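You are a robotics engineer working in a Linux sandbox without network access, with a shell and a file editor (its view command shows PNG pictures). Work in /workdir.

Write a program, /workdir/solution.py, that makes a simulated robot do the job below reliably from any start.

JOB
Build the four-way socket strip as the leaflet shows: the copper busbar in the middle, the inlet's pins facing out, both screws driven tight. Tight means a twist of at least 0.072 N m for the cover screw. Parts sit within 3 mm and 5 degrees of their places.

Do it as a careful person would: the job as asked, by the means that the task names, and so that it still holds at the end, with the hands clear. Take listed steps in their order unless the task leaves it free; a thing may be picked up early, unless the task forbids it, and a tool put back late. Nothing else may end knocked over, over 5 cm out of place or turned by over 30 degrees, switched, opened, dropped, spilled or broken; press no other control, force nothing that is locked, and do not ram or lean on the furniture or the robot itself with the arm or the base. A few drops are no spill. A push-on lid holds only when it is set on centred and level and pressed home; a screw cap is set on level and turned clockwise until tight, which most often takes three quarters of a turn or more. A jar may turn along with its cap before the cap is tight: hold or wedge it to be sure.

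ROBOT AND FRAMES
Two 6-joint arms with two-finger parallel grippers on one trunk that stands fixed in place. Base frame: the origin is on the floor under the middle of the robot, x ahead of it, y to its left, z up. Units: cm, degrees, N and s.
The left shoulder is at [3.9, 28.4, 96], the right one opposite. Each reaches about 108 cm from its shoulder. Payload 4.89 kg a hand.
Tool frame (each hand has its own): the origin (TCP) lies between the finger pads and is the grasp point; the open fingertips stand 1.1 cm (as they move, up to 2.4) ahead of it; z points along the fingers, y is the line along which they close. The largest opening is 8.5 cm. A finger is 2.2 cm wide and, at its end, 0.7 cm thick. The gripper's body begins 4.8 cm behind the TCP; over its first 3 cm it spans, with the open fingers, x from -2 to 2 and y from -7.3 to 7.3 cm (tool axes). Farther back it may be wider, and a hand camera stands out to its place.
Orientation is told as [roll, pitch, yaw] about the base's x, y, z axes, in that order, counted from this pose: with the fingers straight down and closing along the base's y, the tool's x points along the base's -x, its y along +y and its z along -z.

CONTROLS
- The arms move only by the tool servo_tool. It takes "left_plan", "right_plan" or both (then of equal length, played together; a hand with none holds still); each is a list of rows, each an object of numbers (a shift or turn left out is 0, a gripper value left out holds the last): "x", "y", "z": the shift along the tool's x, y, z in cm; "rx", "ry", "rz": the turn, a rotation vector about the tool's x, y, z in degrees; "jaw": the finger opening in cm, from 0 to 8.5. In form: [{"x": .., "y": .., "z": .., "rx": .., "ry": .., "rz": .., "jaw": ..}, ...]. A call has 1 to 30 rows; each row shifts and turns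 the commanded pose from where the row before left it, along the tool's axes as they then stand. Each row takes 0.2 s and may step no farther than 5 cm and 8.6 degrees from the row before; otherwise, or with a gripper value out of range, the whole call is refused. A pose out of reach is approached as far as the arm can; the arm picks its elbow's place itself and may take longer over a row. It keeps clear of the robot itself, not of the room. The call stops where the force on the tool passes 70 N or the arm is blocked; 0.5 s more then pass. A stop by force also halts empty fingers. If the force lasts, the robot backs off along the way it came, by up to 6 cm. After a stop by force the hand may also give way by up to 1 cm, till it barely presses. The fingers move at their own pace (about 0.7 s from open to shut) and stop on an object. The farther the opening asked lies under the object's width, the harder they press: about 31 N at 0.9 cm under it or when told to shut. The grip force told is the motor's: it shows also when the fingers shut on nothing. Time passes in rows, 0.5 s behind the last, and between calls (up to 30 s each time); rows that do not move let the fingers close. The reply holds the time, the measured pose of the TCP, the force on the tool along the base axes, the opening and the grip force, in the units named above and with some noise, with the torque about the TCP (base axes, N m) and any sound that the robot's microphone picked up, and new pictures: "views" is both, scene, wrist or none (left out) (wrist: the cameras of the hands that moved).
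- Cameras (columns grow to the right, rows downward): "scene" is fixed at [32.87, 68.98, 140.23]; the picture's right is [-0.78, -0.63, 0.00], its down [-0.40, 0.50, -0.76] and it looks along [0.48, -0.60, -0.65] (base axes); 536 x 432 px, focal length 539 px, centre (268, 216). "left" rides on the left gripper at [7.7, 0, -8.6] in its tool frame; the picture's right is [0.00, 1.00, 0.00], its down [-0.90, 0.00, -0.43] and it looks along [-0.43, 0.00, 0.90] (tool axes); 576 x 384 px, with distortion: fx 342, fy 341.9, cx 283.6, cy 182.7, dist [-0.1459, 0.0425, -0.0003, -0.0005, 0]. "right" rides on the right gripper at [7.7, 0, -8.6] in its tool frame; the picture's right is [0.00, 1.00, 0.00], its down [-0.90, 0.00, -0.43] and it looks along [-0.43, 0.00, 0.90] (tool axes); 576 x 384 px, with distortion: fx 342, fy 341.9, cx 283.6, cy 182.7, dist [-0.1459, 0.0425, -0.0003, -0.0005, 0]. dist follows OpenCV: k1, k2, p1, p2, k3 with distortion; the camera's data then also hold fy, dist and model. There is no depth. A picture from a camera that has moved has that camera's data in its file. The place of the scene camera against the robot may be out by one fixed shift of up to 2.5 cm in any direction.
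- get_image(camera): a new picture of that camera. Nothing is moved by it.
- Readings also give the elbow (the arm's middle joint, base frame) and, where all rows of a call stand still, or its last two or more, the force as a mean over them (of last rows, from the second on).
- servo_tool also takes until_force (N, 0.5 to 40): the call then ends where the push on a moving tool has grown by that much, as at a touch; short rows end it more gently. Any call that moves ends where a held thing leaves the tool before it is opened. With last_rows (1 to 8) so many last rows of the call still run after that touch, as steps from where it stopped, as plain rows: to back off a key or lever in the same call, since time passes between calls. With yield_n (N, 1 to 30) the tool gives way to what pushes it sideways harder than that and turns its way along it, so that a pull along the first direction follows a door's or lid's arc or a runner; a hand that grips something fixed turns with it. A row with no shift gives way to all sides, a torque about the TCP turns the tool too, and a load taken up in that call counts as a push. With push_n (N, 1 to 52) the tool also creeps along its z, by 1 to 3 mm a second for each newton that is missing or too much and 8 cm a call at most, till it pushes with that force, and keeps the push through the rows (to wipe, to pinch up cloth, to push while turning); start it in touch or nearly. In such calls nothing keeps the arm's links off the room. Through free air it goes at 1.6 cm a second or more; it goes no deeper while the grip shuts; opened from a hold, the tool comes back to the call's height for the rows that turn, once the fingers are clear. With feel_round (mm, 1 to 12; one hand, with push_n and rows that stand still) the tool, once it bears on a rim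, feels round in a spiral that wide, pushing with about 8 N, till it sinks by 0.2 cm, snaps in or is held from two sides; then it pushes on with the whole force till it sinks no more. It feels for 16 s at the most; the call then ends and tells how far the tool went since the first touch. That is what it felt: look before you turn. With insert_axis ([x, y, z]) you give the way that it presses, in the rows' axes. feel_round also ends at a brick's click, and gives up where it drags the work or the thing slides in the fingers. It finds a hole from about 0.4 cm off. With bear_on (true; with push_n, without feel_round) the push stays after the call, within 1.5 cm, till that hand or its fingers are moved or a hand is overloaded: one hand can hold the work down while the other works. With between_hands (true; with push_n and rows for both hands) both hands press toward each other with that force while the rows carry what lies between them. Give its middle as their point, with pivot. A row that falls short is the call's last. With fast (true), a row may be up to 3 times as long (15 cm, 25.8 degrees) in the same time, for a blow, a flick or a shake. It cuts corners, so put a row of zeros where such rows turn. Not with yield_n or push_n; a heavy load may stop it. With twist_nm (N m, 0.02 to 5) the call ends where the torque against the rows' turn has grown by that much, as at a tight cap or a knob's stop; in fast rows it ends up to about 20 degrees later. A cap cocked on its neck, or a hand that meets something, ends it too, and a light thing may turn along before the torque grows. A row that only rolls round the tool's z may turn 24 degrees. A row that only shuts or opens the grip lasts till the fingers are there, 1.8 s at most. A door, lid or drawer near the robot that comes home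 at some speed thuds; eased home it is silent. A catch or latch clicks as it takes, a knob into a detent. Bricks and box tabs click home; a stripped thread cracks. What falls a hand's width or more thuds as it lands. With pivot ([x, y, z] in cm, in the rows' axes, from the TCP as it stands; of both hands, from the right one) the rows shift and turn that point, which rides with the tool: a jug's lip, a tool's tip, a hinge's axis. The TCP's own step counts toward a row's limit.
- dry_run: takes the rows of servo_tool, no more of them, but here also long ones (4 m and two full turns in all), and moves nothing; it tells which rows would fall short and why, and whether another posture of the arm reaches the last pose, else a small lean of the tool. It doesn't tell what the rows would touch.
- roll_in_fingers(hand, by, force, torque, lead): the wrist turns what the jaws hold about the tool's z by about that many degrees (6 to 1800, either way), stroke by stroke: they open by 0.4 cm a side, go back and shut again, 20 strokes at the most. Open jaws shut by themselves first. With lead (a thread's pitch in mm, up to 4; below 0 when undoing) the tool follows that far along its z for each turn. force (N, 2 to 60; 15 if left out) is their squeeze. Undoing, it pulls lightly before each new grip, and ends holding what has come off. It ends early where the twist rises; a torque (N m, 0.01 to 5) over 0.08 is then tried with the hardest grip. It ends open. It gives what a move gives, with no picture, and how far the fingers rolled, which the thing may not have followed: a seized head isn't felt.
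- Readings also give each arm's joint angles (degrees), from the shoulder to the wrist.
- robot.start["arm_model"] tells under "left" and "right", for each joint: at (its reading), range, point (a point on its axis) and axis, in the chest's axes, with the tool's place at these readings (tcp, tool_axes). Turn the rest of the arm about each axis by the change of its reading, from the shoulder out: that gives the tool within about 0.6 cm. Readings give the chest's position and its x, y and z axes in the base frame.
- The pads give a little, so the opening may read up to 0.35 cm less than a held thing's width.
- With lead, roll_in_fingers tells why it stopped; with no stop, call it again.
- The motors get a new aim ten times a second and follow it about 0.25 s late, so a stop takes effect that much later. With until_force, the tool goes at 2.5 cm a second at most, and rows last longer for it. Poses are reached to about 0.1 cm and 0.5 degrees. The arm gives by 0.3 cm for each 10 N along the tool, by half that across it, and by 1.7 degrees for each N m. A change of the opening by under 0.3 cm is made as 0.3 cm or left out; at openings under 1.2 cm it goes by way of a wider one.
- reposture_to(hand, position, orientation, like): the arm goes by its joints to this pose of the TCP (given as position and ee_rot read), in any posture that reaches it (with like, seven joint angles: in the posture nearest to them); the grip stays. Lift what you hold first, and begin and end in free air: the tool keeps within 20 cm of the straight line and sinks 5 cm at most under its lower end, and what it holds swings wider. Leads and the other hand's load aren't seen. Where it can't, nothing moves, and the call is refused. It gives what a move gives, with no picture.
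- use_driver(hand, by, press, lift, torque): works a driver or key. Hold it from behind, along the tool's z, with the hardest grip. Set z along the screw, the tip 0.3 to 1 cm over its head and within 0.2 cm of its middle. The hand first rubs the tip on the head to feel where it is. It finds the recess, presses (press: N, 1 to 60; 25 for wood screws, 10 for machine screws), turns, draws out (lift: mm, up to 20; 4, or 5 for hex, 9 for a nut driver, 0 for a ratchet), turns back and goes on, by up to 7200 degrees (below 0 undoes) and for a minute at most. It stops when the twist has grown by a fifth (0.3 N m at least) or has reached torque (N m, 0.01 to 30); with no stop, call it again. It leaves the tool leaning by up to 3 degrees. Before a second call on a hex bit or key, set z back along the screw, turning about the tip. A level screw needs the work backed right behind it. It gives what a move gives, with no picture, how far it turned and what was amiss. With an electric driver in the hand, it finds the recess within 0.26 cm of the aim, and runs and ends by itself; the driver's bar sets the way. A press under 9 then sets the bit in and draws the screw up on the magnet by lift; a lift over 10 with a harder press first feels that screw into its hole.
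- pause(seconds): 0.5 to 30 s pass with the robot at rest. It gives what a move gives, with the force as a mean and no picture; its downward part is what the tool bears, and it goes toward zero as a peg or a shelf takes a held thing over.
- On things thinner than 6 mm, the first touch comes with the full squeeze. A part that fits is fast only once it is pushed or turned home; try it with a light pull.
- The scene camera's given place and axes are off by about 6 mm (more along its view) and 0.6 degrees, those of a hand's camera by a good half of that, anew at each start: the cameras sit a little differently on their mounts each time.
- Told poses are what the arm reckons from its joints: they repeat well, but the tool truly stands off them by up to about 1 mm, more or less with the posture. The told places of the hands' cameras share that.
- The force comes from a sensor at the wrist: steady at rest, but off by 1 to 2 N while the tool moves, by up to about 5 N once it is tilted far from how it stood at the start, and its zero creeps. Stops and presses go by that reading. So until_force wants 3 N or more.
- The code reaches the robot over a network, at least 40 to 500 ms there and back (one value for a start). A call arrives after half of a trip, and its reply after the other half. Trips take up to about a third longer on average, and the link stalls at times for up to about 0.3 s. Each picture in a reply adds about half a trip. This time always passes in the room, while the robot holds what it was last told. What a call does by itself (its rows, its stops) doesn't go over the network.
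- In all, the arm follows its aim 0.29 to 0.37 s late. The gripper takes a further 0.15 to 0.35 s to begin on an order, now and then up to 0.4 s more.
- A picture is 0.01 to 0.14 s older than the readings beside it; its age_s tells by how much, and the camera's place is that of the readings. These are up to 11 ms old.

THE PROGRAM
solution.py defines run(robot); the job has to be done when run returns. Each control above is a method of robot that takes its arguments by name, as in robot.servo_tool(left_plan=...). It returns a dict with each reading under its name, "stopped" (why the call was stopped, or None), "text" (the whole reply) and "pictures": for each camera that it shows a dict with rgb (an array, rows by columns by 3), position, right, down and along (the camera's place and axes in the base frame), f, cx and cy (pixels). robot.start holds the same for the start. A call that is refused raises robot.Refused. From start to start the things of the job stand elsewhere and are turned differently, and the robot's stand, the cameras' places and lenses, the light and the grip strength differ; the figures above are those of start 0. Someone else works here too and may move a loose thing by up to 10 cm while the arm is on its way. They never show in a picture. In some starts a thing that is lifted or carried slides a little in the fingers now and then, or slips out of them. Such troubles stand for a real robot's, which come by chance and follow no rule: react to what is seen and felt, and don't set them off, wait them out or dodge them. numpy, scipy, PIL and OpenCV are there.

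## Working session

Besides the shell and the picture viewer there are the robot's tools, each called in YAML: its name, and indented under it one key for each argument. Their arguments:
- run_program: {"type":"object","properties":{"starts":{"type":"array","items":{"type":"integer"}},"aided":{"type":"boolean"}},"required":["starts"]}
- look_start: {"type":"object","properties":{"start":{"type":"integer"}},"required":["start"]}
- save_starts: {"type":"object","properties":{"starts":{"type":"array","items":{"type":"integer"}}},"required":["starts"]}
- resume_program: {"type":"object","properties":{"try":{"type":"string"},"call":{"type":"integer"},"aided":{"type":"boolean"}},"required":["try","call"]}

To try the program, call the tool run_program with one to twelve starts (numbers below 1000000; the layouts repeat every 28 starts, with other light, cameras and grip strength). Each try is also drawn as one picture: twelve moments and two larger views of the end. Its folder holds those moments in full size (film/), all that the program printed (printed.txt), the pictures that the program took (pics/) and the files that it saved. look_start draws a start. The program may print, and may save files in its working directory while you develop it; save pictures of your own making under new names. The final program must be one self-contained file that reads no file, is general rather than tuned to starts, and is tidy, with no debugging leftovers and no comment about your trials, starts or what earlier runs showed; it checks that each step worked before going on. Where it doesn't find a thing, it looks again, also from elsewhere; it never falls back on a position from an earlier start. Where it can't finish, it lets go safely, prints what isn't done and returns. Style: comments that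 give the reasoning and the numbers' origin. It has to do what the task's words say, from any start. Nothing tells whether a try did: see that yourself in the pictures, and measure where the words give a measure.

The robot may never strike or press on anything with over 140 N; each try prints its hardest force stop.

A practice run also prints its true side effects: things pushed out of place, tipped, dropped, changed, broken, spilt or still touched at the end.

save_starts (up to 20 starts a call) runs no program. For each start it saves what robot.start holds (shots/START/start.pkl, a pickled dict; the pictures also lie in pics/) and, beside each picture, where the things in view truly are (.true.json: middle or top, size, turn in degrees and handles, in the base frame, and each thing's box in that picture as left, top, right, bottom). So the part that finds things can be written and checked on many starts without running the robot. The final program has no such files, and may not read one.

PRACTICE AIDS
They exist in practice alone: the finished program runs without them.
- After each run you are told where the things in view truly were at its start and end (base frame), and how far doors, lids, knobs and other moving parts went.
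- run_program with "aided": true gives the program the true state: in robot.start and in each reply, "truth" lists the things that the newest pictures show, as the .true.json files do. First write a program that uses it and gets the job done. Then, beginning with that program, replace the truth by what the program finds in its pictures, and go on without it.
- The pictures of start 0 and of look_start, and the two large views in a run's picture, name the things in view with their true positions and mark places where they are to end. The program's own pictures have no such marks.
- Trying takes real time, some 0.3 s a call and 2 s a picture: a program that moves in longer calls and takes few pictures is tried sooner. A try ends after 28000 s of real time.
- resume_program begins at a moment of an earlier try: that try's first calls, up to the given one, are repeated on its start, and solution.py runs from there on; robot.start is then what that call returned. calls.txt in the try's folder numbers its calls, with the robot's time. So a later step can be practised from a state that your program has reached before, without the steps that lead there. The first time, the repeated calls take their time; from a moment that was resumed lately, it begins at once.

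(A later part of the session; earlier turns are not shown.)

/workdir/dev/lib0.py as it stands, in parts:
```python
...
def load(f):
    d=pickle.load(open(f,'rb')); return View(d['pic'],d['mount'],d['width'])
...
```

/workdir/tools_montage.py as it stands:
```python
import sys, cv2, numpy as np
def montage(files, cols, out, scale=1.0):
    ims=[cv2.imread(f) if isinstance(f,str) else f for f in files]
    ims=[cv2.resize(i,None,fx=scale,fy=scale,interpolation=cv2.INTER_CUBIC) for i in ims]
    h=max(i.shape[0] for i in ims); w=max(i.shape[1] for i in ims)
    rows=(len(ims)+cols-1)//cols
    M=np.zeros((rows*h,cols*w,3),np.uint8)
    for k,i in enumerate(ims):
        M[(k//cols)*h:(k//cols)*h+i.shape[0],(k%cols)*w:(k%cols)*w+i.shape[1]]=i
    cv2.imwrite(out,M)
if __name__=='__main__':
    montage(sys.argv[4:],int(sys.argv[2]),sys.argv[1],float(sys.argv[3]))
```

View /workdir/runs/077_start221/film.png

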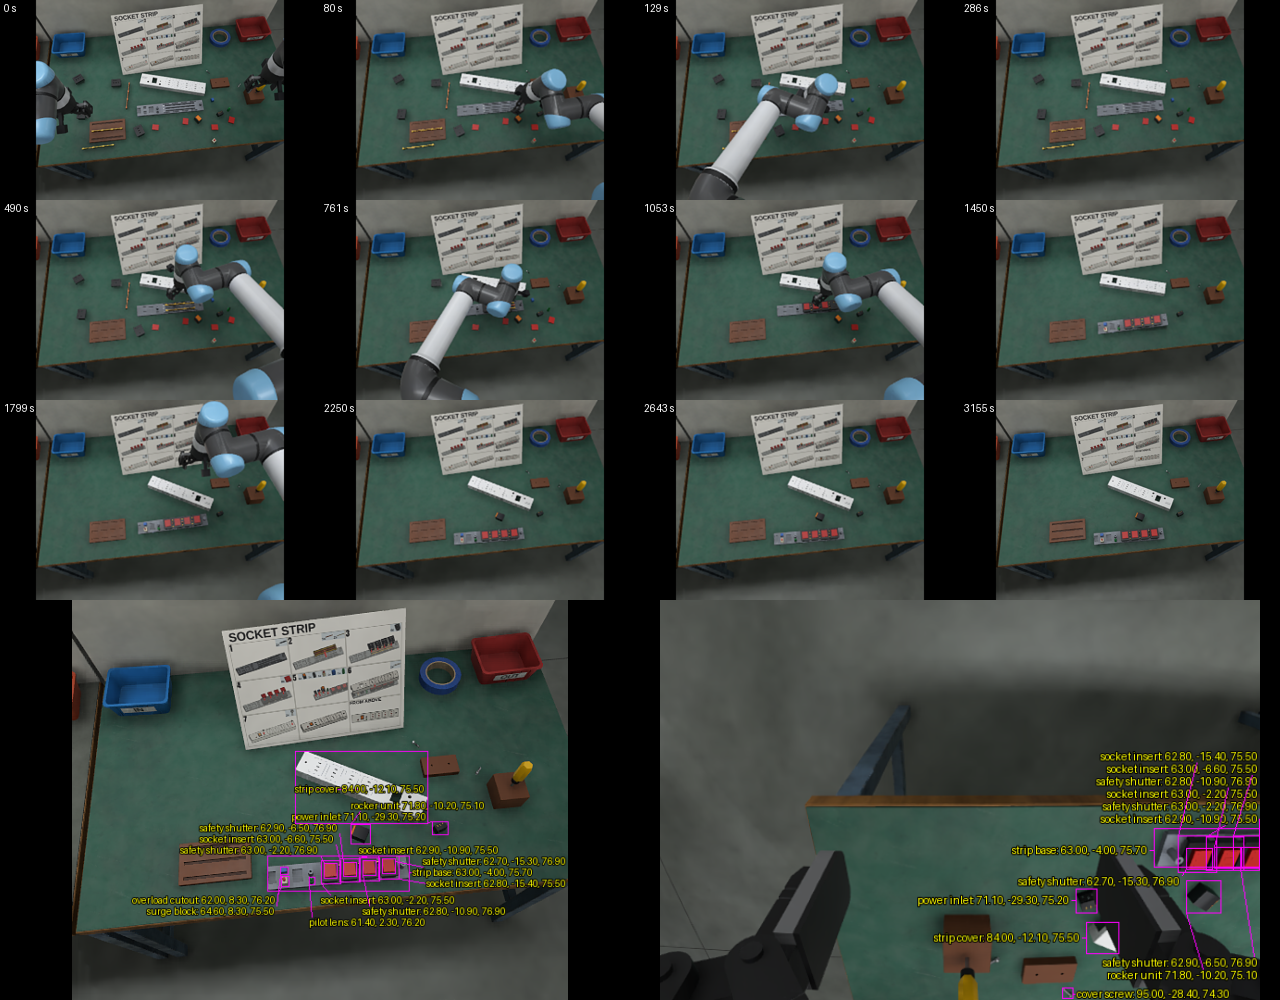

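```bash
cd /workdir && python3 - <<'E'
import os,json
P='/workdir/runs/077_start221/'
for f in sorted(os.listdir(P+'pics')):
    if f.endswith('.json') and 500<=int(f[:3])<=760:
        d=json.load(open(P+'pics/'+f)); p=d['position']; a=d['along']; s=(74-p[2])/a[2]
        print(f[:-5],[round(p[i]+s*a[i]) for i in (0,1)],round(p[2]),end=' | ')
E
P=runs/077_start221/pics; python3 tools_montage.py tmp/m221a.png 3 1.0 $P/461_right.png $P/481_right.png $P/485_right.png $P/487_right.png $P/499_right.png $P/502_right.png $P/504_right.png $P/506_right.png $P/519_right.png; cat src/40_views*
```

```text
502_right [76, -7] 97 | 504_right [76, -6] 90 | 506_right [77, -6] 90 | 510_left [72, 36] 113 | 512_left [72, 10] 113 | 514_left [95, 10] 112 | 516_left [96, 36] 112 | 519_right [72, -44] 113 | 521_right [72, -16] 113 | 523_right [95, -16] 112 | 525_right [96, -44] 112 | 527_right [92, -1] 97 | 530_right [92, 0] 90 | 532_right [92, 0] 97 | 535_left [68, 44] 113 | 537_left [68, 18] 113 | 539_left [92, 17] 112 | 541_left [92, 43] 112 | 544_right [68, -36] 113 | 546_right [68, -8] 113 | 548_right [92, -8] 112 | 550_right [92, -37] 112 | 553_right [92, 0] 97 | 555_right [92, 0] 90 | 557_right [91, -1] 97 | 560_right [85, -23] 89 | 567_right [88, 3] 93 | 579_left [81, 9] 94 | 581_left [81, 10] 94 | 583_left [80, 9] 94 | 585_left [72, 36] 113 | 587_left [72, 10] 112 | 589_left [95, 10] 112 | 591_left [96, 36] 112 | 594_right [72, -44] 112 | 596_right [72, -16] 113 | 599_right [96, -16] 112 | 601_right [96, -44] 112 | 603_right [79, -20] 95 | 605_right [79, -19] 95 | 607_right [80, -20] 95 | 609_right [68, -8] 94 | 623_left [77, -25] 86 | 638_right [71, -11] 95 | 640_right [71, -10] 95 | 642_right [72, -11] 95 | 646_left [72, 36] 113 | 648_left [72, 10] 113 | 650_left [96, 10] 112 | 652_left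 [96, 36] 112 | 655_right [72, -44] 113 | 657_right [72, -16] 113 | 659_right [96, -16] 112 | 661_right [96, -44] 112 | 663_right [71, -11] 95 | 665_right [72, -10] 95 | 667_right [72, -11] 95 | 671_left [68, 44] 113 | 673_left [68, 18] 113 | 675_left [92, 17] 112 | 677_left [92, 44] 112 | 680_right [68, -36] 112 | 682_right [68, -8] 113 | 684_right [92, -8] 112 | 686_right [92, -36] 112 | 688_right [73, -10] 95 | 690_right [72, -9] 95 | 692_right [72, -10] 95 | 696_left [68, 28] 113 | 698_left [68, 2] 113 | 700_left [92, 2] 112 | 702_left [92, 28] 112 | 705_right [68, -52] 113 | 707_right [68, -24] 113 | 709_right [92, -23] 112 | 711_right [92, -51] 112 | 713_right [71, -11] 95 | 715_right [72, -10] 95 | 717_right [72, -11] 95 | 720_right [72, -11] 95 | 723_right [72, -10] 95 | 725_right [71, -11] 95 | 728_left [71, 36] 113 | 730_left [71, 10] 113 | 732_left [96, 10] 112 | 734_left [95, 36] 112 | 737_right [72, -44] 113 | 739_right [72, -16] 113 | 741_right [96, -16] 112 | 743_right [95, -44] 112 | 745_right [71, -11] 95 | 747_right [72, -10] 95 | 750_right [72, -11] 95 | 753_left [68, 44] 113 | 755_left [68, 18] 113 | 757_left [92, 18] 112 | 759_left [92, 43] 112 | 

# ---------------------------------------------------------------------------------------------
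# Seeing: models are laid over the hand cameras' pictures and pulled onto the edges there
# ---------------------------------------------------------------------------------------------

# Spreads (shifts, then turns) by which a fit may move a thing.
ON_BENCH = (1, 1, 0.005, 0.01, 0.01, 20)
ANY_POSE = (1, 1, 1, 15, 15, 20)


def tip_reach(opening):
    """How far the fingertips stand ahead of the TCP; they swing on links 5.7 cm long."""
    return 2.4 - 5.7 + math.sqrt(5.7 ** 2 - ((opening - 1.3) / 2) ** 2)


def finger_boxes(opening, margin=0.0):
    """Pads, their backings, knuckles and links in the tool frame, as the other hand sees them."""
    tip = tip_reach(opening)
    boxes = [(2.2, 0, 0.7, 3.75, 0), (1.6, 0.7, 1.35, 3.75, 0.55), (3, 0, 3.3, 6, 3.7), (4, 1, 3.9, 11, 5.6)]
    return [(oblong(width + 2 * margin, outer - inner + 2 * margin, 0, side * (opening + inner + outer) / 2),
             tip - back - margin, tip - front + margin)
            for width, inner, outer, back, front in boxes for side in (-1, 1)]


class View:
    """A picture of a hand's camera.

    The camera's place is reckoned from the tool's, so that the two share their errors.
    """

    def __init__(self, picture, hand):
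        self.picture, self.hand, self.tool = picture, hand, hand.pose
        self.fingers = Solid(finger_boxes(hand.opening + 0.3, 0.15) + [(oblong(4.4, 9), -9, -4.4)])
        self.image = cv2.GaussianBlur(picture["rgb"].astype(np.float32), (0, 0), 0.7)
        self.height, self.width = self.image.shape[:2]
        self.colours = self._colour_cells()
        background = cv2.medianBlur(picture["rgb"], 31)  # wipes out what is as thin as a screw
        self.stands_out = np.clip(length(np.log((self.image + 8) / (background + 8.0))) / 0.25, 0, 1)

    def _colour_cells(self):
        red, green, blue = np.moveaxis(np.log(self.image + 8), 2, 0)
        colour = np.dstack([red - green, blue - green, (red + green + blue) / 3])
        mat = (colour[..., 0] < -0.2) & (colour[..., 1] < 0.1) & (green > 3.6)
        usual = np.median(colour[mat], axis=0) if mat.sum() > 500 else np.array([-0.35, -0.14, 4.5])
        mat &= (np.abs(colour - usual) < (0.15, 0.1, 0.8)).all(2)
        # Shadows and glare change slowly over the bench, so the mat's brightness is taken locally.
        sums = cv2.blur(np.dstack([mat * (colour[..., 2] - usual[2]), mat]), (121, 121))
        colour -= usual
        colour[..., 2] -= sums[..., 0] / (sums[..., 1] + 0.02)
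        cell = np.round((colour - COLOUR_LOW) / COLOUR_STEP).astype(int)
        return np.ravel_multi_index(np.moveaxis(cell, 2, 0), COLOUR_CELLS, mode="clip").astype(np.int32)

    @property
    def camera(self):
        return self.tool @ self.hand.mount

    def pixels(self, points):
        seen = apply(inverse(self.camera), points)
        x, y = np.moveaxis(seen[..., :2] / np.maximum(seen[..., 2:], 0.1), -1, 0)
        k1, k2, p1, p2, k3 = self.picture["dist"]
        r = np.minimum(x * x + y * y, 2.0)  # the lens model only holds as far as the corners
        radial = 1 + r * (k1 + r * (k2 + r * k3))
        u = x * radial + 2 * p1 * x * y + p2 * (r + 2 * x * x)
        v = y * radial + 2 * p2 * x * y + p1 * (r + 2 * y * y)
        return np.stack([self.picture["f"] * u + self.picture["cx"], self.picture["fy"] * v + self.picture["cy"]], -1)

    def shows(self, points, others=()):
        """Which points lie in the picture with neither the fingers nor `others` in front."""
        pixels = self.pixels(points)
        shown = ((pixels > 4) & (pixels < (self.width - 5, self.height - 5))).all(1)
        for solid, T in [(self.fingers, self.tool), *others]:
            back = inverse(T)
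            shown[shown] = ~solid.hides(apply(back, points[shown]), apply(back, self.camera[:3, 3]))
        return shown

    def covered_by(self, others):
        """Mask of the pixels that belong to these things, with a seam of 2 pixels."""
        mask = np.zeros((self.height, self.width), np.uint8)
        for solid, T in others:
            for corners in solid.corners:
                a, b = np.split(apply(T, corners), 2)
                for part in np.linspace(0, 0.75, 4):  # in pieces, since the lens bends long edges
                    ring = np.vstack([c + share * (np.roll(c, 1, 0) - c)
                                      for c in (a, b) for share in (part, part + 0.25)])
                    cv2.fillConvexPoly(mask, cv2.convexHull(np.round(self.pixels(ring)).astype(np.int32)), 1)
        return cv2.dilate(mask, np.ones((5, 5), np.uint8)) > 0

    def paint_at(self, pixels, paint):
        """How well these pixels go with a paint. Steel is told from white and grey by being on thin things only."""
        u, v = np.moveaxis(np.round(pixels).astype(int), -1, 0)
        at = np.clip(v, 0, self.height - 1), np.clip(u, 0, self.width - 1)
        return PAINT_TABLE[paint, self.colours[at]] * np.where(paint == PAINT_NUMBER["steel"], self.stands_out[at], 1)

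    def shades_at(self, pixels):
        """The logarithms of red, green and blue at a table of pixels."""
        return np.log(cv2.remap(self.image, pixels.astype(np.float32), None, cv2.INTER_LINEAR) + 8)


class Edges:
    """The edge points of a shape that one view shows, about three pixels apart."""

    def __init__(self, view, shape, T, others=()):
        self.view, self.shape = view, shape
        eye = apply(inverse(T), view.camera[:3, 3])
        self.pixels_per_cm = view.picture["f"] / length(eye - shape.middle)
        index, outline = shape.facing(eye, self.pixels_per_cm * shape.SPACING / 2.5)
        shown = view.shows(apply(T, shape.points[index]), others)
        self.index, self.outline = index[shown], outline[shown]

    def match(self, T, reach, by_paint=False):
        """Seeks each point's edge up to `reach` pixels across it.

        By paint, only the outline is sought, as the place where the thing's colour ends: that is
        coarse, but is not led astray by other edges. Returns the points, the pixels that each moves
        across its edge per cm of shift, the pixels that it has to move, and how sure that is.
        """
        view, shape, index = self.view, self.shape, self.index
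        points = apply(T, shape.points[index])
        at = view.pixels(points)
        rates = np.stack([view.pixels(points + 0.01 * axis) - at for axis in AXES], -1) / 0.01 @ T[:3, :3]
        along = unit(np.einsum("npk,nk->np", rates, shape.tangents[index]))
        across = np.c_[-along[:, 1], along[:, 0]]
        rate = np.einsum("npk,np->nk", rates, across)
        outward = np.where(self.outline[:, None], (shape.face1 + shape.face2)[index], shape.brighter[index])
        side = np.sign((rate * outward).sum(1))[:, None]
        # A rounded edge's outline lies inside that of a sharp one.
        inset = sum(np.abs((rate * face[index]).sum(1)) for face in (shape.face1, shape.face2)) - length(rate)
        at = at - (shape.ROUNDING * inset * (self.outline & ~shape.smooth[index]))[:, None] * side * across
        steps = np.arange(-reach - 1, reach + 1.1, 0.5)
        lines = at[:, None] + steps[:, None] * across[:, None]
        lines = np.stack([lines + k * along[:, None] for k in (-1, 0, 1)]).astype(np.float32)
        paint = shape.paint[index, None]
        just_inside = at[:, None] - side[..., None] * across[:, None] * [[0.8], [1.6], [2.6]]
        self.painted = view.paint_at(just_inside, paint).max(1)
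        if by_paint:
            profile = ndimage.gaussian_filter1d(view.paint_at(lines, paint).mean(0), 1.5, axis=1)
            slope = np.maximum(-side * (profile[:, 2:] - profile[:, :-2]), 0) * self.outline[:, None] * 50
        else:
            profile = sum(cv2.remap(view.image, line, None, cv2.INTER_CUBIC) for line in lines) / 3
            change = profile[:, 2:] - profile[:, :-2]
            hole = (side != 0) & ~self.outline[:, None]  # a hole is darker than its rim
            slope = np.where(hole, np.maximum(side * change.sum(2) / math.sqrt(3), 0), length(change))
        before, slope, after, steps = slope[:, :-2], slope[:, 1:-1], slope[:, 2:], steps[2:-2]
        peak = (slope >= before) & (slope > after)
        best = np.arange(len(index)), np.argmax(peak * np.sqrt(slope) * np.exp(-0.5 * (steps / reach) ** 2), axis=1)
        between = 0.5 * (before - after)[best] / np.minimum((before - 2 * slope + after)[best], -1e-6)
        sure = peak[best] * np.clip((slope[best] - 2) / 8, 0, 1)  # the grain makes slopes of about 2
        return points, rate @ T[:3, :3].T, steps[best[1]] + 0.5 * np.clip(between, -1, 1), sure


def pose_rates(points, rate, frame):
    """Pixels per cm and per degree when the points shift and turn in the given frame."""
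    turn = np.radians(np.cross(points - frame[:3, 3], rate))
    return np.hstack([rate @ frame[:3, :3], turn @ frame[:3, :3]])


def robust_step(rates, misses, sure, reach, spread, so_far, worth=150):
    """Least squares that discounts stray edges and holds the sum of the steps to `spread`."""
    stiffness = 1 / np.square(spread)
    sure = sure * min(1, worth / len(sure))  # neighbouring points err alike, so more tell no more
    step = np.zeros(len(spread))
    for _ in range(5):
        weight = sure / (1 + ((misses - rates @ step) / (0.25 * reach)) ** 2)
        step = np.linalg.solve(rates.T @ (rates * weight[:, None]) + np.diag(stiffness),
                               rates.T @ (weight * misses) - stiffness * so_far)
    return step


def fit(shape, T, views, spread=ON_BENCH, others=(), doubt=0.0, frame=None):
    """The pose near T in which the shape lies on the pictures' edges, and how well, from 0 to 1.

    `doubt` is how many cm T may be off. `spread` is told in `frame`, or about the shape's middle.
    """
    frame = pose(apply(T, shape.middle)) if frame is None else frame
    rounds = [(doubt * share, True) for share in (1, 1, 0.6, 0.4) if doubt]
    rounds += [(0.15, False), (0.1, False), (0, False), (0, False)]
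    so_far, edges = np.zeros(6), []
    for number, (slack, by_paint) in enumerate(rounds):
        if number % 2 == 0:
            edges = [e for e in (Edges(view, shape, T, others) for view in views) if len(e.index) > 8]
        if not edges:
            return T, 0.0
        reach = max(2, min(25, round(slack * max(e.pixels_per_cm for e in edges))))
        points, rate, misses, sure = map(np.concatenate, zip(*[e.match(T, reach, by_paint) for e in edges]))
        step = robust_step(pose_rates(points, rate, frame), misses, sure, reach, spread, so_far)
        T = frame @ pose(step[:3], step[3:]) @ inverse(frame) @ T
        frame = frame @ pose(step[:3])
        so_far += step
    outline = np.concatenate([e.outline for e in edges])
    found = sure / (1 + (misses / np.maximum(0.9, 0.045 * length(rate))) ** 4)
    painted = np.concatenate([e.painted for e in edges])
    return T, float(np.average(np.where(outline, found * painted, found), weights=np.where(outline, 1, 0.5)))


def fit_in_jaws(shape, T, view, others, pads):
    """Like `fit` for a held thing. The `pads` square it, but it may be off along their x, or have slid down.

    Seen from so near, a dark thing's colours tell little, so it is judged by its edges alone, and
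    most by those that a shift would have moved. One view hardly tells the two kinds of shift apart
    in a small thing, so a slide has to fit clearly better.
    """
    across, down = (0.1, 0.05, 0.01, 0.03, 0.05, 0.1), (0.01, 0.05, 0.1, 0.03, 0.05, 0.1)
    starts = [(x * X, across) for x in (0, -0.15, 0.15, -0.3, 0.3)]
    starts += [(z * UP, down) for z in np.arange(0.2, min(2.7, np.ptp(shape.hull[:, 2]) - 0.3), 0.2)]
    if shape is SCREW:  # its head is too short to be squared well, and a slide along its length does no harm
        starts = [(0 * X, (0.02, 0.05, 0.01, 0.03, 0.05, 3))]
    if shape is DRIVER:  # it is seen end on, so that a shift across would be taken for a slide along it
        pads, starts = T, [(-z * UP, (0.005, 0.005, 0.1, 0.01, 0.01, 3)) for z in np.arange(-0.4, 2.7, 0.2)]
    fits = [(0.0, T, 0.0)]
    for shift, spread in starts:
        found, _ = fit(shape, shifted(T, pads[:3, :3] @ shift), [view], spread, others, frame=pads)
        edges = Edges(view, shape, found, others)
        if len(edges.index) > 8:
            _, rate, misses, sure = edges.match(found, 3)
            weights = np.abs(rate @ view.camera[:3, 1]) + 0.3 * length(rate)
            quality = np.average(sure * (np.abs(misses) < 1.5), weights=weights)
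            x, _, z = np.abs((found - T)[:3, 3] @ pads[:3, :3])
            fits.append((quality - 0.5 * x - min(0.5 * z, 0.1), found, quality))
    return max(fits, key=lambda found: found[0])[1:]


def mark_contrast(kind, T, views, others):
    """How plainly a kind's marks show at T: about 0.1 if they are missing, over 0.4 if they are there."""
    contrasts, weights = [0.25], [0.5]  # what is told of marks that are out of sight
    for view in views:
        eye = apply(inverse(T), view.camera[:3, 3])
        facing = T @ flat(0, 0, 0, math.degrees(math.atan2(eye[1], eye[0]))) if kind is SCREW else T
        points = apply(facing, kind.marks)
        pixels = view.pixels(points)
        shades = view.shades_at(pixels)
        sharp = np.clip(length(pixels[:, 1] - pixels[:, 2]) / 2 - 2.5, 0, 1)  # the blur is about three pixels wide
        contrasts += [*length(shades[:, 1:] - shades[:, :1]).min(1)]
        weights += [*sharp * view.shows(points[:, 0], [(kind, facing), *others])]
    return np.average(contrasts, weights=weights)


def rib_contrast(T, view, others):
    """How much darker a shutter at T is where ribs would face the camera: about 0.03 with them, and 0 without.

    They are too low to show as more than hairlines, so many points are averaged, after a fit to this very view.
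    """
    T, _ = fit(SHUTTER, T, [view], ON_BENCH, others, 0.3)
    eye = apply(inverse(T), view.camera[:3, 3])
    points = apply(T, RIBS * (*np.sign(eye[:2]), 1))
    red = view.shades_at(view.pixels(points))[..., 0]
    shown = view.shows(points.reshape(-1, 3), [(SHUTTER, T), *others]).reshape(-1, 3).all(1)
    return np.mean(shown * (red[:, 1:].mean(1) - red[:, 0]))


def find_head(hole, views):
    """Seeks a screw's head over a hole in the cover, as a circle that is darker than the white around it.

    Gives the middle of the head's underside in the hole's frame, and how plainly it shows, from 0 to 1.
    """
    places = np.mgrid[-0.9:0.91:0.06, -0.9:0.91:0.06, -0.2:1.6:0.06].reshape(3, -1).T
    circle, plain = disc(2, corners=24), 0
    for view in views:
        middles = view.pixels(apply(hole, places))[:, None]
        radius = 0.44 * view.picture["f"] / length((view.camera - hole)[:3, 3])
        inside, outside = (view.shades_at(middles + (radius + step) * circle).mean(2) for step in (-1.5, 1.5))
        plain += np.sqrt(np.clip((outside - inside) / 0.3, 0, 1)).mean(1) / len(views)
    return places[np.argmax(plain)], plain.max()


def right_way_round(kind, T, views, others):
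    """T, or the pose with half a turn more on the bench if the marks show clearly better there."""
    other = turned(T, 180 * UP, apply(T, kind.middle))
    if len(kind.marks) and mark_contrast(kind, other, views, others) > mark_contrast(kind, T, views, others) + 0.1:
        return other
    return T


def calibrate(hand, shape, T, views):
    """Corrects the camera's mount so that all views put the shape in one place.

    The arm errs by up to 1 mm with its posture, so each view may shift the shape by that much.
    """
    spread = (1, 1, 0.001, 0.01, 0.01, 5) + (0.5, 0.5, 0.8, 0.6, 0.6, 0.6) + (0.15,) * 3 * len(views)
    so_far = np.zeros(len(spread))
    for reach, by_paint in [(25, True), (20, True), (12, True), (8, True), (5, False), (3, False)] + 3 * [(2, False)]:
        matches = []
        for view, own, shift in zip(views, np.eye(len(views)), so_far[12:].reshape(-1, 3)):
            edges = Edges(view, shape, shifted(T, shift))
            if len(edges.index) > 8:
                points, rate, misses, sure = edges.match(shifted(T, shift), reach, by_paint)
                rates = [pose_rates(points, rate, T), -pose_rates(points, rate, view.camera), np.kron(own, rate)]
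                matches.append((np.hstack(rates), misses, sure))
        rates, misses, sure = map(np.concatenate, zip(*matches))
        step = robust_step(rates, misses, sure, reach, spread, so_far, 900)
        T = T @ pose(step[:3], step[3:6])
        hand.mount = hand.mount @ pose(step[6:9], step[9:12])
        so_far += step


def grid_over(area, cell):
    return np.stack(np.meshgrid(np.arange(*area[0], cell), np.arange(*area[1], cell), indexing="ij"), -1)


def paint_signs(views, points, paints, others):
    """Each view's sign of these paints at a grid of points; NaN where it shows `others` or nothing."""
    flat_points = points.reshape(-1, 3)
    signs = np.full((len(views), len(flat_points)), np.nan, np.float32)
    for sign, view in zip(signs, views):
        shown = view.shows(flat_points)
        pixels = view.pixels(flat_points[shown])
        covered = view.covered_by(others)[tuple(np.round(pixels[:, ::-1].T).astype(int))]
        sign[shown] = np.where(covered, np.nan, np.max([view.paint_at(pixels, paint) for paint in paints], axis=0))
    return signs.reshape(-1, *points.shape[:-1])


def likely_places(kind, rest, size, views, area, floor, others, count):
    """Poses at which the bench, seen from above, shows a patch of that size in that kind's paints.

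    `floor` gives the height under points, and NaN where nothing can lie.
    """
    cell = 0.2 if size.min() < 1.5 else 0.3 if size.min() < 5 else 0.5
    grid = grid_over(area, cell)
    level = apply(rest, kind.middle)[2] if kind is SCREW else apply(rest, kind.corners[0])[:, 2].max() - 0.1
    points = np.dstack([grid, np.nan_to_num(floor(grid)) + level])
    signs = paint_signs(views, points, kind.paints, others)
    # What lies at another height shows at other places from view to view, hence the least sign.
    mean = np.nansum(signs, 0) / np.maximum(np.isfinite(signs).sum(0), 1)
    patch = (mean + np.nan_to_num(np.fmin.reduce(signs))).astype(np.float32) / 2
    half = int(length(size) / 2 / cell) + 4
    offsets = cell * np.stack(np.mgrid[-half:half + 1, -half:half + 1], -1)
    yaws = np.linspace(0, 180, max(6, int(3 * size.max())), endpoint=False)
    answers = []
    for yaw in yaws:
        outside = (np.abs(offsets @ flat(0, 0, 0, yaw)[:2, :2]) - size / 2).max(2) / cell
        inner, rim = np.clip(0.5 - outside, 0, 1), (outside > 1) & (outside < 3.5)
        answers.append(cv2.filter2D(patch, -1, inner / inner.sum() - 0.7 * rim / rim.sum()))
    answer = np.max(answers, 0) * np.isfinite(floor(grid))
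    if kind.radius < 3.5:  # print on labels and on the leaflet looks like small parts, but has no mat around it
        mat = np.nan_to_num(np.fmax.reduce(paint_signs(views, points, [PAINT_NUMBER["mat"]], others)), nan=1)
        width = round(max(4.2, math.sqrt(7 * size.prod())) / cell)  # so the thing itself takes a seventh at most
        around = cv2.blur(np.float32((mat > 0.3) | (floor(grid) > BENCH_TOP)), (width, width))
        answer *= np.interp(around, (0.5 if kind is SCREW else 0.3, 0.85), (0, 1))
    places = []
    while len(places) < count and answer.max() > 0.08:
        peak = np.unravel_index(np.argmax(answer), answer.shape)
        places.append(flat(*grid[peak], floor(grid[peak]), yaws[np.argmax([a[peak] for a in answers])]))
        answer[(np.abs((grid - grid[peak]) @ places[-1][:2, :2]) < 0.6 * size + 0.6).all(2)] = 0
    return places


def mat_around(footprint, size, views, others):
    """The share of bare mat in what the views show closely around a footprint of that size."""
    ring = apply(footprint, [(*point, 0) for a, b, _ in sides(oblong(*size + 1.2)) for point in np.linspace(a, b, 6)])
    signs = [view.paint_at(view.pixels(ring), PAINT_NUMBER["mat"])[view.shows(ring, others)] for view in views]
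    return np.mean(np.concatenate([[1.0], *signs]) > 0.08)


def judge(kind, T, views, others):
    """A factor on the quality of a fit at a new place: thin evidence and missing marks count against it."""
    shown = sum(view.shows(apply(T, kind.points[::7]), others).mean() for view in views)
    factor = np.interp(shown, (0.3, 1, 2), (0.3, 0.9, 1))
    if len(kind.marks):
        contrasts = (0.25, 0.4, 0.5) if kind is SCREW else (0.1, 0.25, 0.4)
        factor *= np.interp(mark_contrast(kind, T, views, others), contrasts, (0.4, 0.9, 1))
    return factor


def search(kind, rests, views, area, floor, others, count, spread=ON_BENCH):
    """Fits of that kind at its `count` likeliest places for each way to lie, as (quality, pose).

    Unless it is sought on the bench only, just the things of its own colour are masked.
    """
    masked = [(other, T) for other, T in others if spread is ON_BENCH or set(other.paints) & set(kind.paints)]
    fits = []
    for rest in rests:
        patch = apply(rest, kind.patch)[:, :2]
        size, rest = np.ptp(patch, axis=0), shifted(rest, np.r_[-(patch.min(0) + patch.max(0)) / 2, 0])
        period = kind.period if abs(rest[2, 2]) > 0.9 else 360
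        step = 180 if size.max() > 1.7 * size.min() else 45
        doubts = (0.8, 2.5) if size.min() > 4.9 else (0.8,)  # what stands in a large thing makes its patch lopsided
        for place in likely_places(kind, rest, size, views, area, floor, masked, count):
            near = sorted((view for view in views if view.shows(apply(place, [0.5 * UP]), others)[0]),
                          key=lambda view: length(view.camera[:3, 3] - place[:3, 3]))[:3]
            for yaw, doubt in itertools.product(range(0, period, step), doubts):
                T, quality = fit(kind, place @ flat(0, 0, 0, yaw) @ rest, near, spread, others, doubt)
                if kind.name in (BASE.name, COVER.name) and quality:  # they are sought before the cameras agree
                    quality = np.mean([fit(kind, T, [view], ON_BENCH, others, 0.5)[1] for view in near])
                if kind is SCREW and spread is ON_BENCH:  # the edges of the leaflet and of labels look like one
                    bare = mat_around(T @ inverse(rest), size, near, [*others, (kind, T)])
                    quality *= np.interp(bare, (0.5, 0.85), (0.2, 1))
                fits.append((quality * judge(kind, T, near, others), T))
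    return fits
```

View /workdir/tmp/m221a.png

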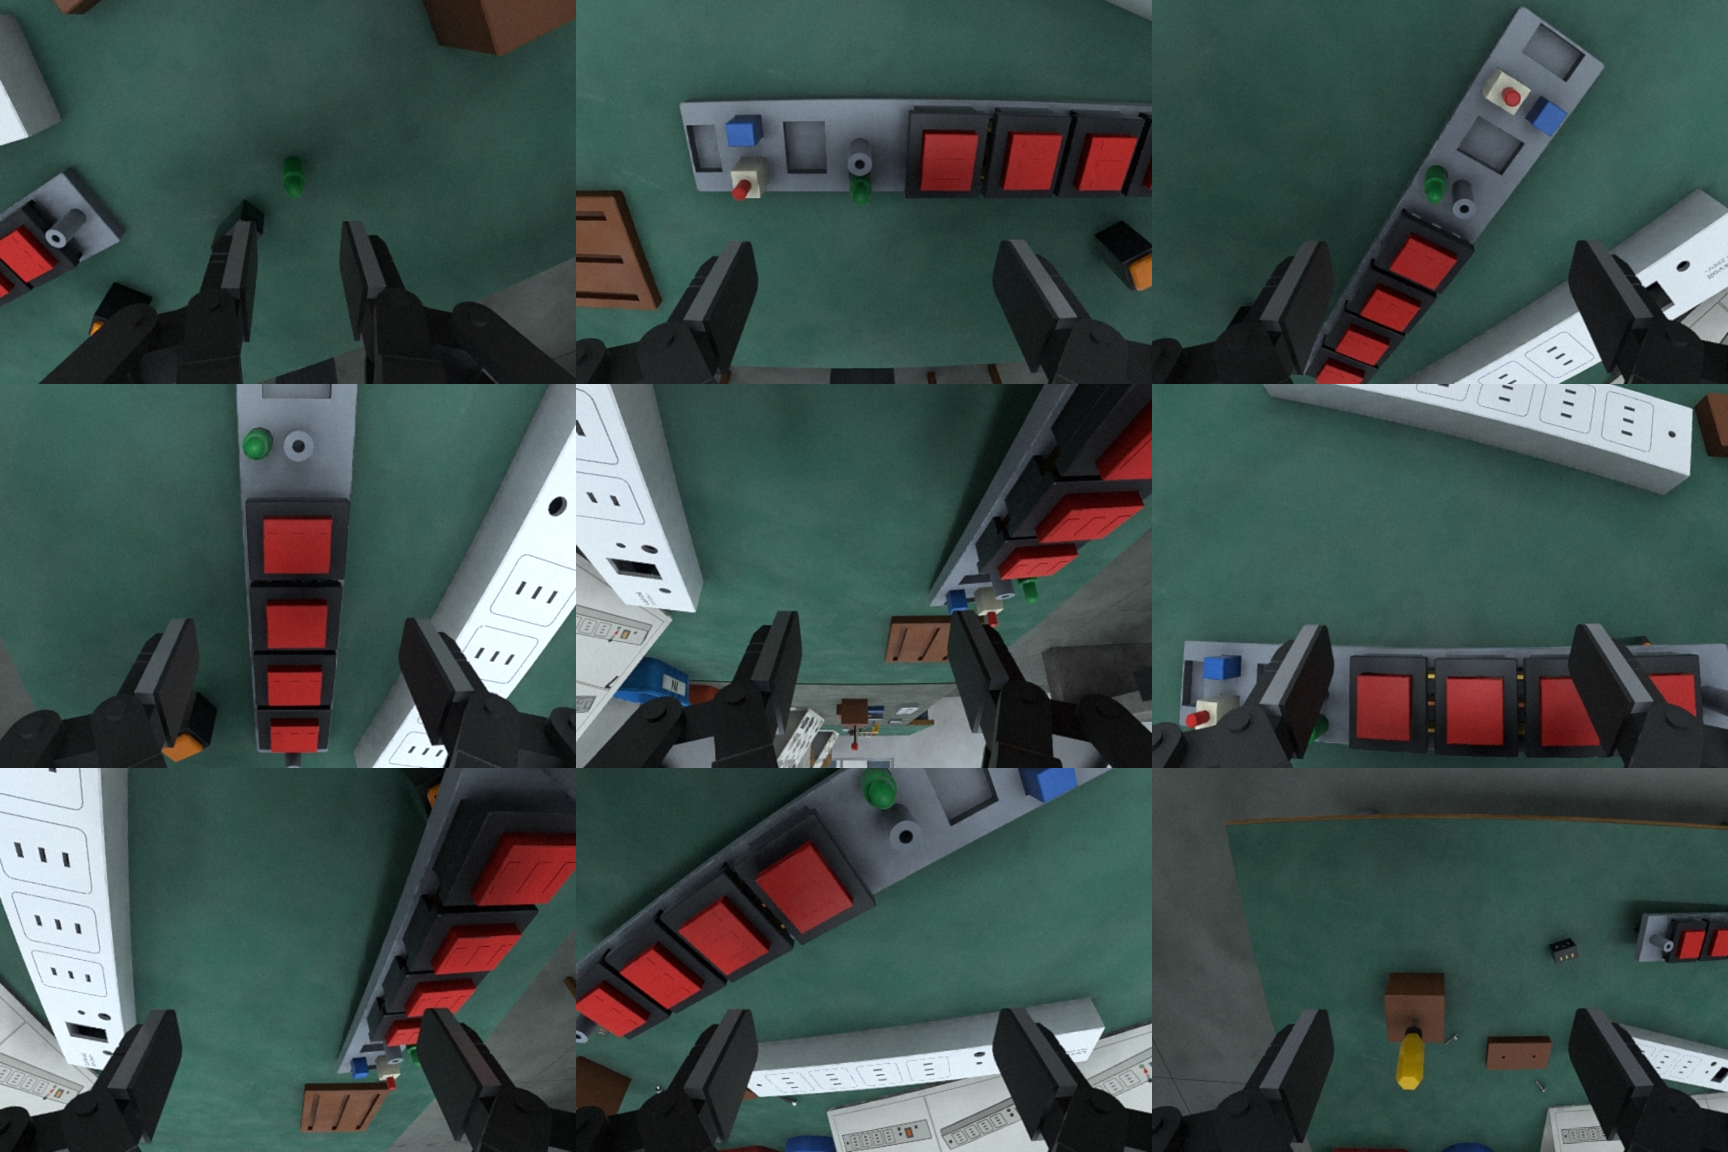

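```bash
cd /workdir && cat dev/off.py; cat dev/k26.py; cat src/30_kinds* | sed -n 1,140p
```

```text
import sys,glob,pickle,json,time; sys.path.insert(0,'/workdir')
from tools_montage import montage
for f in sorted(glob.glob('/workdir/src/*.py')): exec(compile(open(f).read(),f,'exec'))
np.set_printoptions(suppress=True,precision=2,linewidth=200)
_st=pickle.load(open('/workdir/shots/0/start.pkl','rb'))
def told_camera(p): return framed(p['right'],p['down'],p['along'],p['position'])
class FH:
    def __init__(s,name,D=None,opening=8.5):
        s.name=name; s.opening=opening
        s.told_mount=inverse(shifted(FINGERS_DOWN,_st[name+'_position']))@told_camera(_st['pictures'][name]); s.mount=s.told_mount@(np.eye(4) if D is None else D)
    def view(s,pic): s.pose=told_camera(pic)@inverse(s.told_mount); return View(pic,s)
CALS=pickle.load(open('/workdir/tmp/cals.pkl','rb'))
def survey(s,cal=True):
    out=[]
    for h in ('left','right'):
        H=FH(h,CALS[s,h] if cal else None); out+=[H.view(pickle.load(open(f'/workdir/survey/{s}/{h}_{k}.pkl','rb'))['pic']) for k in range(4)]
    return out
def truth(s): return json.load(open(f'/workdir/shots/{s}/pics/000_scene.true.json'))['things']
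def fmt(T): return np.round(np.r_[T[:3,3],rotvec(T)],2).tolist()
def draw(v,items,scale=2,gamma=.7):
    im=cv2.resize(v.picture['rgb'][:,:,::-1],None,fx=scale,fy=scale,interpolation=cv2.INTER_CUBIC); im=np.clip(255*(im/255.)**gamma,0,255).astype(np.uint8)
    for shape,T in items:
        e=Edges(v,shape,T,[o for o in items if o[1] is not T])
        for u in v.pixels(apply(T,shape.points[e.index])): cv2.circle(im,tuple(int(round(a)) for a in ((u+.5)*scale-.5)*16),10,(0,255,255),-1,cv2.LINE_AA,4)
    return im
def crop(v,items,half=40,scale=3):
    u=v.pixels(apply(items[0][1],items[0][0].middle))*scale
    return cv2.getRectSubPix(draw(v,items,scale),(2*half*scale,2*half*scale),(float(u[0]),float(u[1])))
KN={k.name:k for k in list(globals().values()) if isinstance(k,Kind)}
def rv(run,n):
    d=pickle.load(open(glob.glob(f'/workdir/runs/{run}/v{n:03d}.pkl')[0],'rb')); pic=d['pic']; pic['rgb']=cv2.imdecode(pic['rgb'],1)
    H=FH(d['hand'],None,d['opening'])
    if 'pose' in d: H.pose,H.mount=d['pose'],d['mount']
    else: off=d.get('offset',np.eye(4)); H.pose=told_camera(pic)@inverse(d['mount'])@off; H.mount=inverse(off)@d['mount']@d['err']
    v=View(pic,H); T=[(n,T,h) for n,T,h in d['things'] if n!='strip']+[(n,T@pose((0,0,z)),h) for k,T,h in d['things'] if k=='strip' for n,z in (('base',0),('cover',.7))]
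    v.things=[(KN[n],T) for n,T,h in T]; v.held=[v.things[i] for i,t in enumerate(T) if t[2]]
    return v
def zoom(v,p,items,half=60,scale=3,gamma=.6):
    u=(v.pixels(np.array(p,float))+.5)*scale-.5
    return cv2.getRectSubPix(draw(v,items,scale,gamma),(2*half*scale,2*half*scale),(float(u[0]),float(u[1])))
def run_views(run,ns,cal=None):
    """views of a run with the mounts as they were after calibration"""
    st=pickle.load(open(sorted(glob.glob(f'/workdir/runs/{run}/state*.pkl'))[0],'rb')); vs=[rv(run,n) for n in ns]
    for v in vs: v.hand.mount=st['hands'][v.hand.name=='right'][0]
    return vs
def why(v,S,T,oth,half=80,scale=3,at=None):
    """overlay: red = edge not found, blue = paint wrong, green = fine"""
    e=Edges(v,S,T,oth); pts,rate,miss,sure=e.match(T,2); found=sure/(1+(miss/np.maximum(.9,.045*length(rate)))**4)
    im=draw(v,[],scale,.8)
    for u,f,p,o in zip(v.pixels(pts),found,e.painted,e.outline): cv2.circle(im,tuple(int(a) for a in (u+.5)*scale),1,(0,0,255) if f<.5 else (255,0,0) if o and p<.5 else (0,255,0),-1)
    u=(v.pixels(apply(T,S.middle if at is None else at))+.5)*scale
    return cv2.getRectSubPix(im,(2*half*scale,2*half*scale),(float(u[0]),float(u[1])))
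exec(open('/workdir/dev/tidy.py').read())
class Rb: start=_st; Refused=KeyError
def world(s):
    R=open_run(s); w=Assembly(Rb); w.note=lambda *a:None; b=w.bench
    for n,T in pickle.load(open(f'/workdir/tmp/found{s%28}.pkl','rb')): next(t for t in b.all(KN[n]) if t.lost).put(T)
    b.map_room([R.view(n) for n,_ in R.names[:20]])
    r=RUNS[s]; w.base.put(flat(r[4],r[5],74,r[6])); w.driver.put(w.driver.pose,w.block); w.driving_hand=w.hands[1]
    for p,seat in w.seats.items(): p.put(seat.pose,seat.holder)
    w.cover.put(w.base.pose@pose((0,0,COVER_SEAT)),w.base)
    return R,w
if __name__=='__main__':
  for s,groups,at in ((208,((629,631,633),(637,639,641),(651,653,655)),(82.8,-3.5)),(204,((624,626,628),(631,633,636),(639,641,644)),(98.6,5.8))):
    R,w=world(s); b=w.bench; sc=min(b.all(SCREW),key=lambda t:length(t.middle[:2]-at))
    for ns in groups:
        sc.lose(); b.take_stock([R.view(n) for n in ns],np.array(at)[:,None]+[-14.,14],.42,True)
        print(s,ns,sc.lost or (round(sc.quality,2),fmt(sc.pose),np.round(sc.pose[:3,2],2)))
        if sc.lost: continue
        with_it,without_it=b.obstacles(),b.obstacles(sc)
        for skews in ((0,),SKEWS):
            hs=holds(sc,ANY_TILT,skews); ok=[]
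            for merit,tool,width,n in hs:
                able=[h for h in w.hands if h.reaches(tool)]
                if able: ok.append((without_it.admit(able[0],tool,width,.1,.12),any(with_it.admit(h,tool,width+k,.3,.12) for k in (.9,2.5) for h in able)))
            print('  holds',len(hs),'reach',len(ok),np.sum(ok,0) if ok else 0)
        pl=w.open_places(sc,SCREW.rests[0],w.hands); print('  places',len(pl),[bool(plan_grasp(b,w.hands,sc,pl,ANY_TILT,sk)) for sk in ((0,),SKEWS)])


# ---------------------------------------------------------------------------------------------
# The things of the job. Sizes were measured in close-up pictures; the origin is the middle of
# the foot, and x runs along the strip, away from the inlet.
# ---------------------------------------------------------------------------------------------


def handle(size, x, z, turn=(0, 0, 0)):
    """A box by which a thing may be gripped: its pose, in which y is the closing line, and size."""
    return pose((x, 0, z), turn), np.array(size, float)


def mark(x, y, z, left, right):
    """A spot that differs in colour from the places at these two y beside it."""
    return [(x, y, z), (x, left, z), (x, right, z)]


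class Kind(Shape):
    """A sort of thing.

    period:  the turn about its z after which it is the same again
    lies_on: the sides on which it can lie, the usual one first
    handles: where it may be gripped, best first; by default its first prism, either way
    marks:   small features that tell which way round it is, where its outline hardly does
    """

    def __init__(self, name, prisms, holes=(), period=180, lies_on=(-UP,), handles=None, marks=()):
        super().__init__(prisms, holes)
        self.name, self.period, self.marks = name, period, np.array(marks)
        # It is sought as a patch in the paints of its first prism and of what stands over that.
        self.paints = sorted({PAINT_NUMBER[paint] for _, _, top, paint in prisms if top >= prisms[0][2]})
        self.patch = np.vstack([corners for corners, (*_, paint) in zip(self.corners, prisms)
                                if PAINT_NUMBER[paint] in self.paints])
        volumes = [cv2.contourArea(np.float32(outline)) * (top - foot) for outline, foot, top, _ in prisms]
        self.balance = np.average([corners.mean(0) for corners in self.corners], axis=0, weights=volumes)
        sx, sy, sz = np.ptp(self.corners[0], axis=0)
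        self.handles = handles or [handle((sx, sy, sz), 0, sz / 2), handle((sy, sx, sz), 0, sz / 2, 90 * UP)]
        self.rests = [self._resting_on(side) for side in lies_on]

    def alike(self, T):
        """All poses in which it looks as it does at T."""
        return [T @ flat(0, 0, 0, yaw) for yaw in range(0, 360, self.period)]

    def upside_down(self, T):
        return T @ turned(np.eye(4), 180 * X, self.middle)

    def _resting_on(self, side):
        """Its pose over the origin when it lies on the stable face nearest to that side."""
        faces = ConvexHull(self.hull).equations
        depth = faces[:, :3] @ self.balance + faces[:, 3]
        under = self.balance - depth[:, None] * faces[:, :3]
        stable = faces[(under @ faces[:, :3].T + faces[:, 3] < 0.005).all(1), :3]
        T = pose(turn=turn_between(stable[np.argmax(stable @ side)], -UP))
        return shifted(T, -np.r_[apply(T, self.middle)[:2], apply(T, self.hull)[:, 2].min()])


@functools.cache
def assembled(kind, parts):
    """That kind with parts standing in it, each (kind, x, y, z, yaw), as one shape."""
    prisms, holes = list(kind.prisms), list(kind.holes)
    for part, x, y, z, yaw in parts:
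        turn = flat(0, 0, 0, yaw)[:2, :2].T
        prisms += [(outline @ turn + (x, y), foot + z, top + z, paint) for outline, foot, top, paint in part.prisms]
        holes += [(outline @ turn + (x, y), rim + z) for outline, rim in part.holes]
    prisms.sort(key=lambda prism: -np.ptp(prism[0], axis=0).prod() * (prism[2] - prism[1]))
    return Kind(kind.name, prisms, holes, kind.period) if parts else kind


SOCKETS = (-1.8, 2.6, 7.0, 11.4)
SCREW_HOLES = (-6.2, 14.8)
RACK_GROOVES = (-3.6, 0, 3.6)
PLATE_TOP, POCKET_FLOOR, RECESS_FLOOR = 1.0, 0.4, 2.0
COVER_SEAT, STRIP_TOP = 0.7, 3.7
BLOCK_FLOOR, BLOCK_TOP = 0.4, 5.2
SCREW_SHAFT, SCREW_HEAD, SCREW_LENGTH = 2.0, 2.16, 2.32  # from its tip: under, in and on its head
FOOT_OR_SIDE = (-UP, X, Y)
CONTACTS = (-6.6, -2.2, 2.2, 6.6)  # along a busbar

BASE = Kind(
    "base", [(oblong(32, 5.4), 0, PLATE_TOP, "grey")] + [(disc(1.2, x), PLATE_TOP, 3.4, "grey") for x in SCREW_HOLES],
    [(outline, PLATE_TOP) for outline in
     [oblong(1.66, 2.86, -15), oblong(1.46, 1.26, -12.2, 1.3), oblong(1.46, 1.66, -12.2, -1.3),
      oblong(2.26, 3.06, -9.2), disc(1.26, -6.2, -1.7)]
     + [oblong(14.26, 0.66, 4.8, y) for y in (-1.4, 0, 1.4)]
     + [oblong(3.06, 0.36, x, y) for x in SOCKETS for y in (-2.2, 2.2)]]
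    + [(disc(0.44, x), 3.4) for x in SCREW_HOLES],
    period=360, handles=[handle((3, 5.4, 1), x, 0.5) for x in (0, -3, 3, -6, 6)])
COPPER, BRASS = [Kind(  # its marks are the dark slots in the tops of its contacts
    f"{metal} busbar", [(oblong(14.2, 0.22), 0, 1.6, metal)] + [(oblong(1, 0.6, x), 0, 1.6, metal) for x in CONTACTS],
    lies_on=(-UP, Y), marks=[mark(x, 0, 1.6, -0.2, 0.2) for x in CONTACTS],
    handles=([handle((2.4, 0.22, 1.6), x, 0.8) for x in (0, -4.4, 4.4)]
             + [handle((1.6, 1.6, 0.6), x, 0.8, 90 * X) for x in (-6.3, 6.3)]))
    for metal in ("copper", "brass")]
INSERT = Kind(
    "insert", [(oblong(4, 4.7), 1.8, 2.3, "black")] + [(oblong(3, 0.3, 0, y), 0, 1.8, "black") for y in (-2.2, 2.2)],
    [(oblong(2.66, 3.06), 2.3)] + [(oblong(0.7, 0.22, 0, y), RECESS_FLOOR) for y in (-1.1, 0, 1.1)],
    lies_on=(*FOOT_OR_SIDE, UP), handles=[handle((3, 4.7, 2.3), 0, 1.15), handle((4.7, 4, 0.5), 0, 2.05, 90 * UP)])
SHUTTER = Kind("shutter", [(oblong(2.6, 3), 0, 0.95, "red")], lies_on=(*FOOT_OR_SIDE, UP))
RIBS = np.array(  # marks on those flanks and ends of the three ribs on a shutter's top which face +y and +x
    [mark(x, y, 0.95, y - 0.22, y + 0.22) for y in (-0.86, 0.24) for x in np.linspace(-0.5, 0.5, 12)]
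    + [[(x, y, 0.95) for x in (0.68, 0.46, 0.9)] for rib in (-1.1, 0, 1.1) for y in rib + np.linspace(-0.15, 0.15, 6)])
SURGE_BLOCK = Kind("surge block", [(oblong(1.4, 1.2), 0, 2.2, "blue")], lies_on=FOOT_OR_SIDE)
CUTOUT = Kind("cutout", [(oblong(1.4, 1.6), 0, 2.6, "cream"), (disc(0.7), 2.6, 3.7, "red")], lies_on=FOOT_OR_SIDE)
LENS = Kind("pilot lens", [(disc(1.2), 0, 2.3, "green"), (disc(0.76), 2.3, 3.35, "green")], period=18, lies_on=(-UP, X),
            handles=[handle((1.2, 1.2, 2.3), 0, 1.15, yaw * UP) for yaw in range(0, 180, 18)])
ROCKER = Kind("rocker", [(oblong(2.2, 3), 0, 3.2, "black"), (oblong(1.65, 2.4), 3.2, 3.45, "black"),
                         (oblong(1.65, 2.4), 3.45, 3.75, "orange")], lies_on=(*FOOT_OR_SIDE, UP))
INLET = Kind(  # its pins are on the -x face; its marks are the three brass tabs on top, which lie toward +x
    "inlet", [(oblong(1.6, 2.8), 0, 2.4, "black")], period=360, lies_on=(*FOOT_OR_SIDE, -X, -Y, UP),
    marks=[mark(0.35, y, 2.4, y - 0.37, y + 0.37) for y in (-0.75, 0, 0.75)])
COVER = Kind(
    "cover", [(oblong(32.5, 5.9), 0, 3, "white")],
    [(outline, 3) for outline in [oblong(2.3, 3.08, -9.2), disc(0.86, -12.2, -1.3), disc(0.92, -6.2, -1.7)]
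     + [disc(0.52, x) for x in SCREW_HOLES] + [oblong(0.77, 0.28, x, y) for x in SOCKETS for y in (-1.1, 0, 1.1)]],
    period=360, lies_on=(-UP, Y, -Y),
    handles=([handle((3, 5.9, 3), x, 1.5) for x in (0, -4, 4, -8, 8)]
             + [handle((3, 3, 5.9), x, 1.5, 90 * X) for x in (-4, 4)]))
SCREW = Kind(  # the origin is its tip; its marks lie across its bright head, which is twice as wide as the shaft
    "screw", [(disc(0.8), SCREW_SHAFT, SCREW_LENGTH, "steel"), (disc(0.4), 0, SCREW_SHAFT, "steel")],
    period=18, lies_on=(X,), handles=[handle((0.8, 0.85, 0.32), 0, SCREW_HEAD, yaw * UP) for yaw in range(0, 180, 18)],
    marks=[mark(x, y, SCREW_HEAD, -0.75, 0.75) for x, y in ((0.3, -0.27), (0.4, 0), (0.3, 0.27))])
DRIVER = Kind(  # the origin is its tip
    "screwdriver", [(disc(2.66, corners=6), 9.15, 14.15, "yellow"), (disc(2.06, corners=6), 14.15, 14.7, "yellow"),
                    (disc(1.94), 7.25, 8.35, "black"), (disc(0.54), 0.4, 7.25, "steel")],
    period=60, lies_on=(X,),
    handles=[handle((1.3, 2.22, 5.4), 0, 11.8, yaw * UP) for yaw in (30, 90, 150)]
    + [handle((0.6, 2.56, 5.4), 0, 11.8)])
DRIVER_BLOCK = Kind("screwdriver's block", [(oblong(7, 7), 0, BLOCK_TOP, "wood")], [(disc(0.56), BLOCK_TOP)],
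                    period=90)
SCREW_BLOCK = Kind("screw block", [(oblong(9, 5), 0, 1.2, "wood")], [(disc(0.45, x), 1.2) for x in (-2.25, 2.25)])
RACK = Kind("busbar rack", [(oblong(16.5, 10), 0, 1, "wood")], [(oblong(14.3, 0.66, 0, y), 1) for y in RACK_GROOVES])
```

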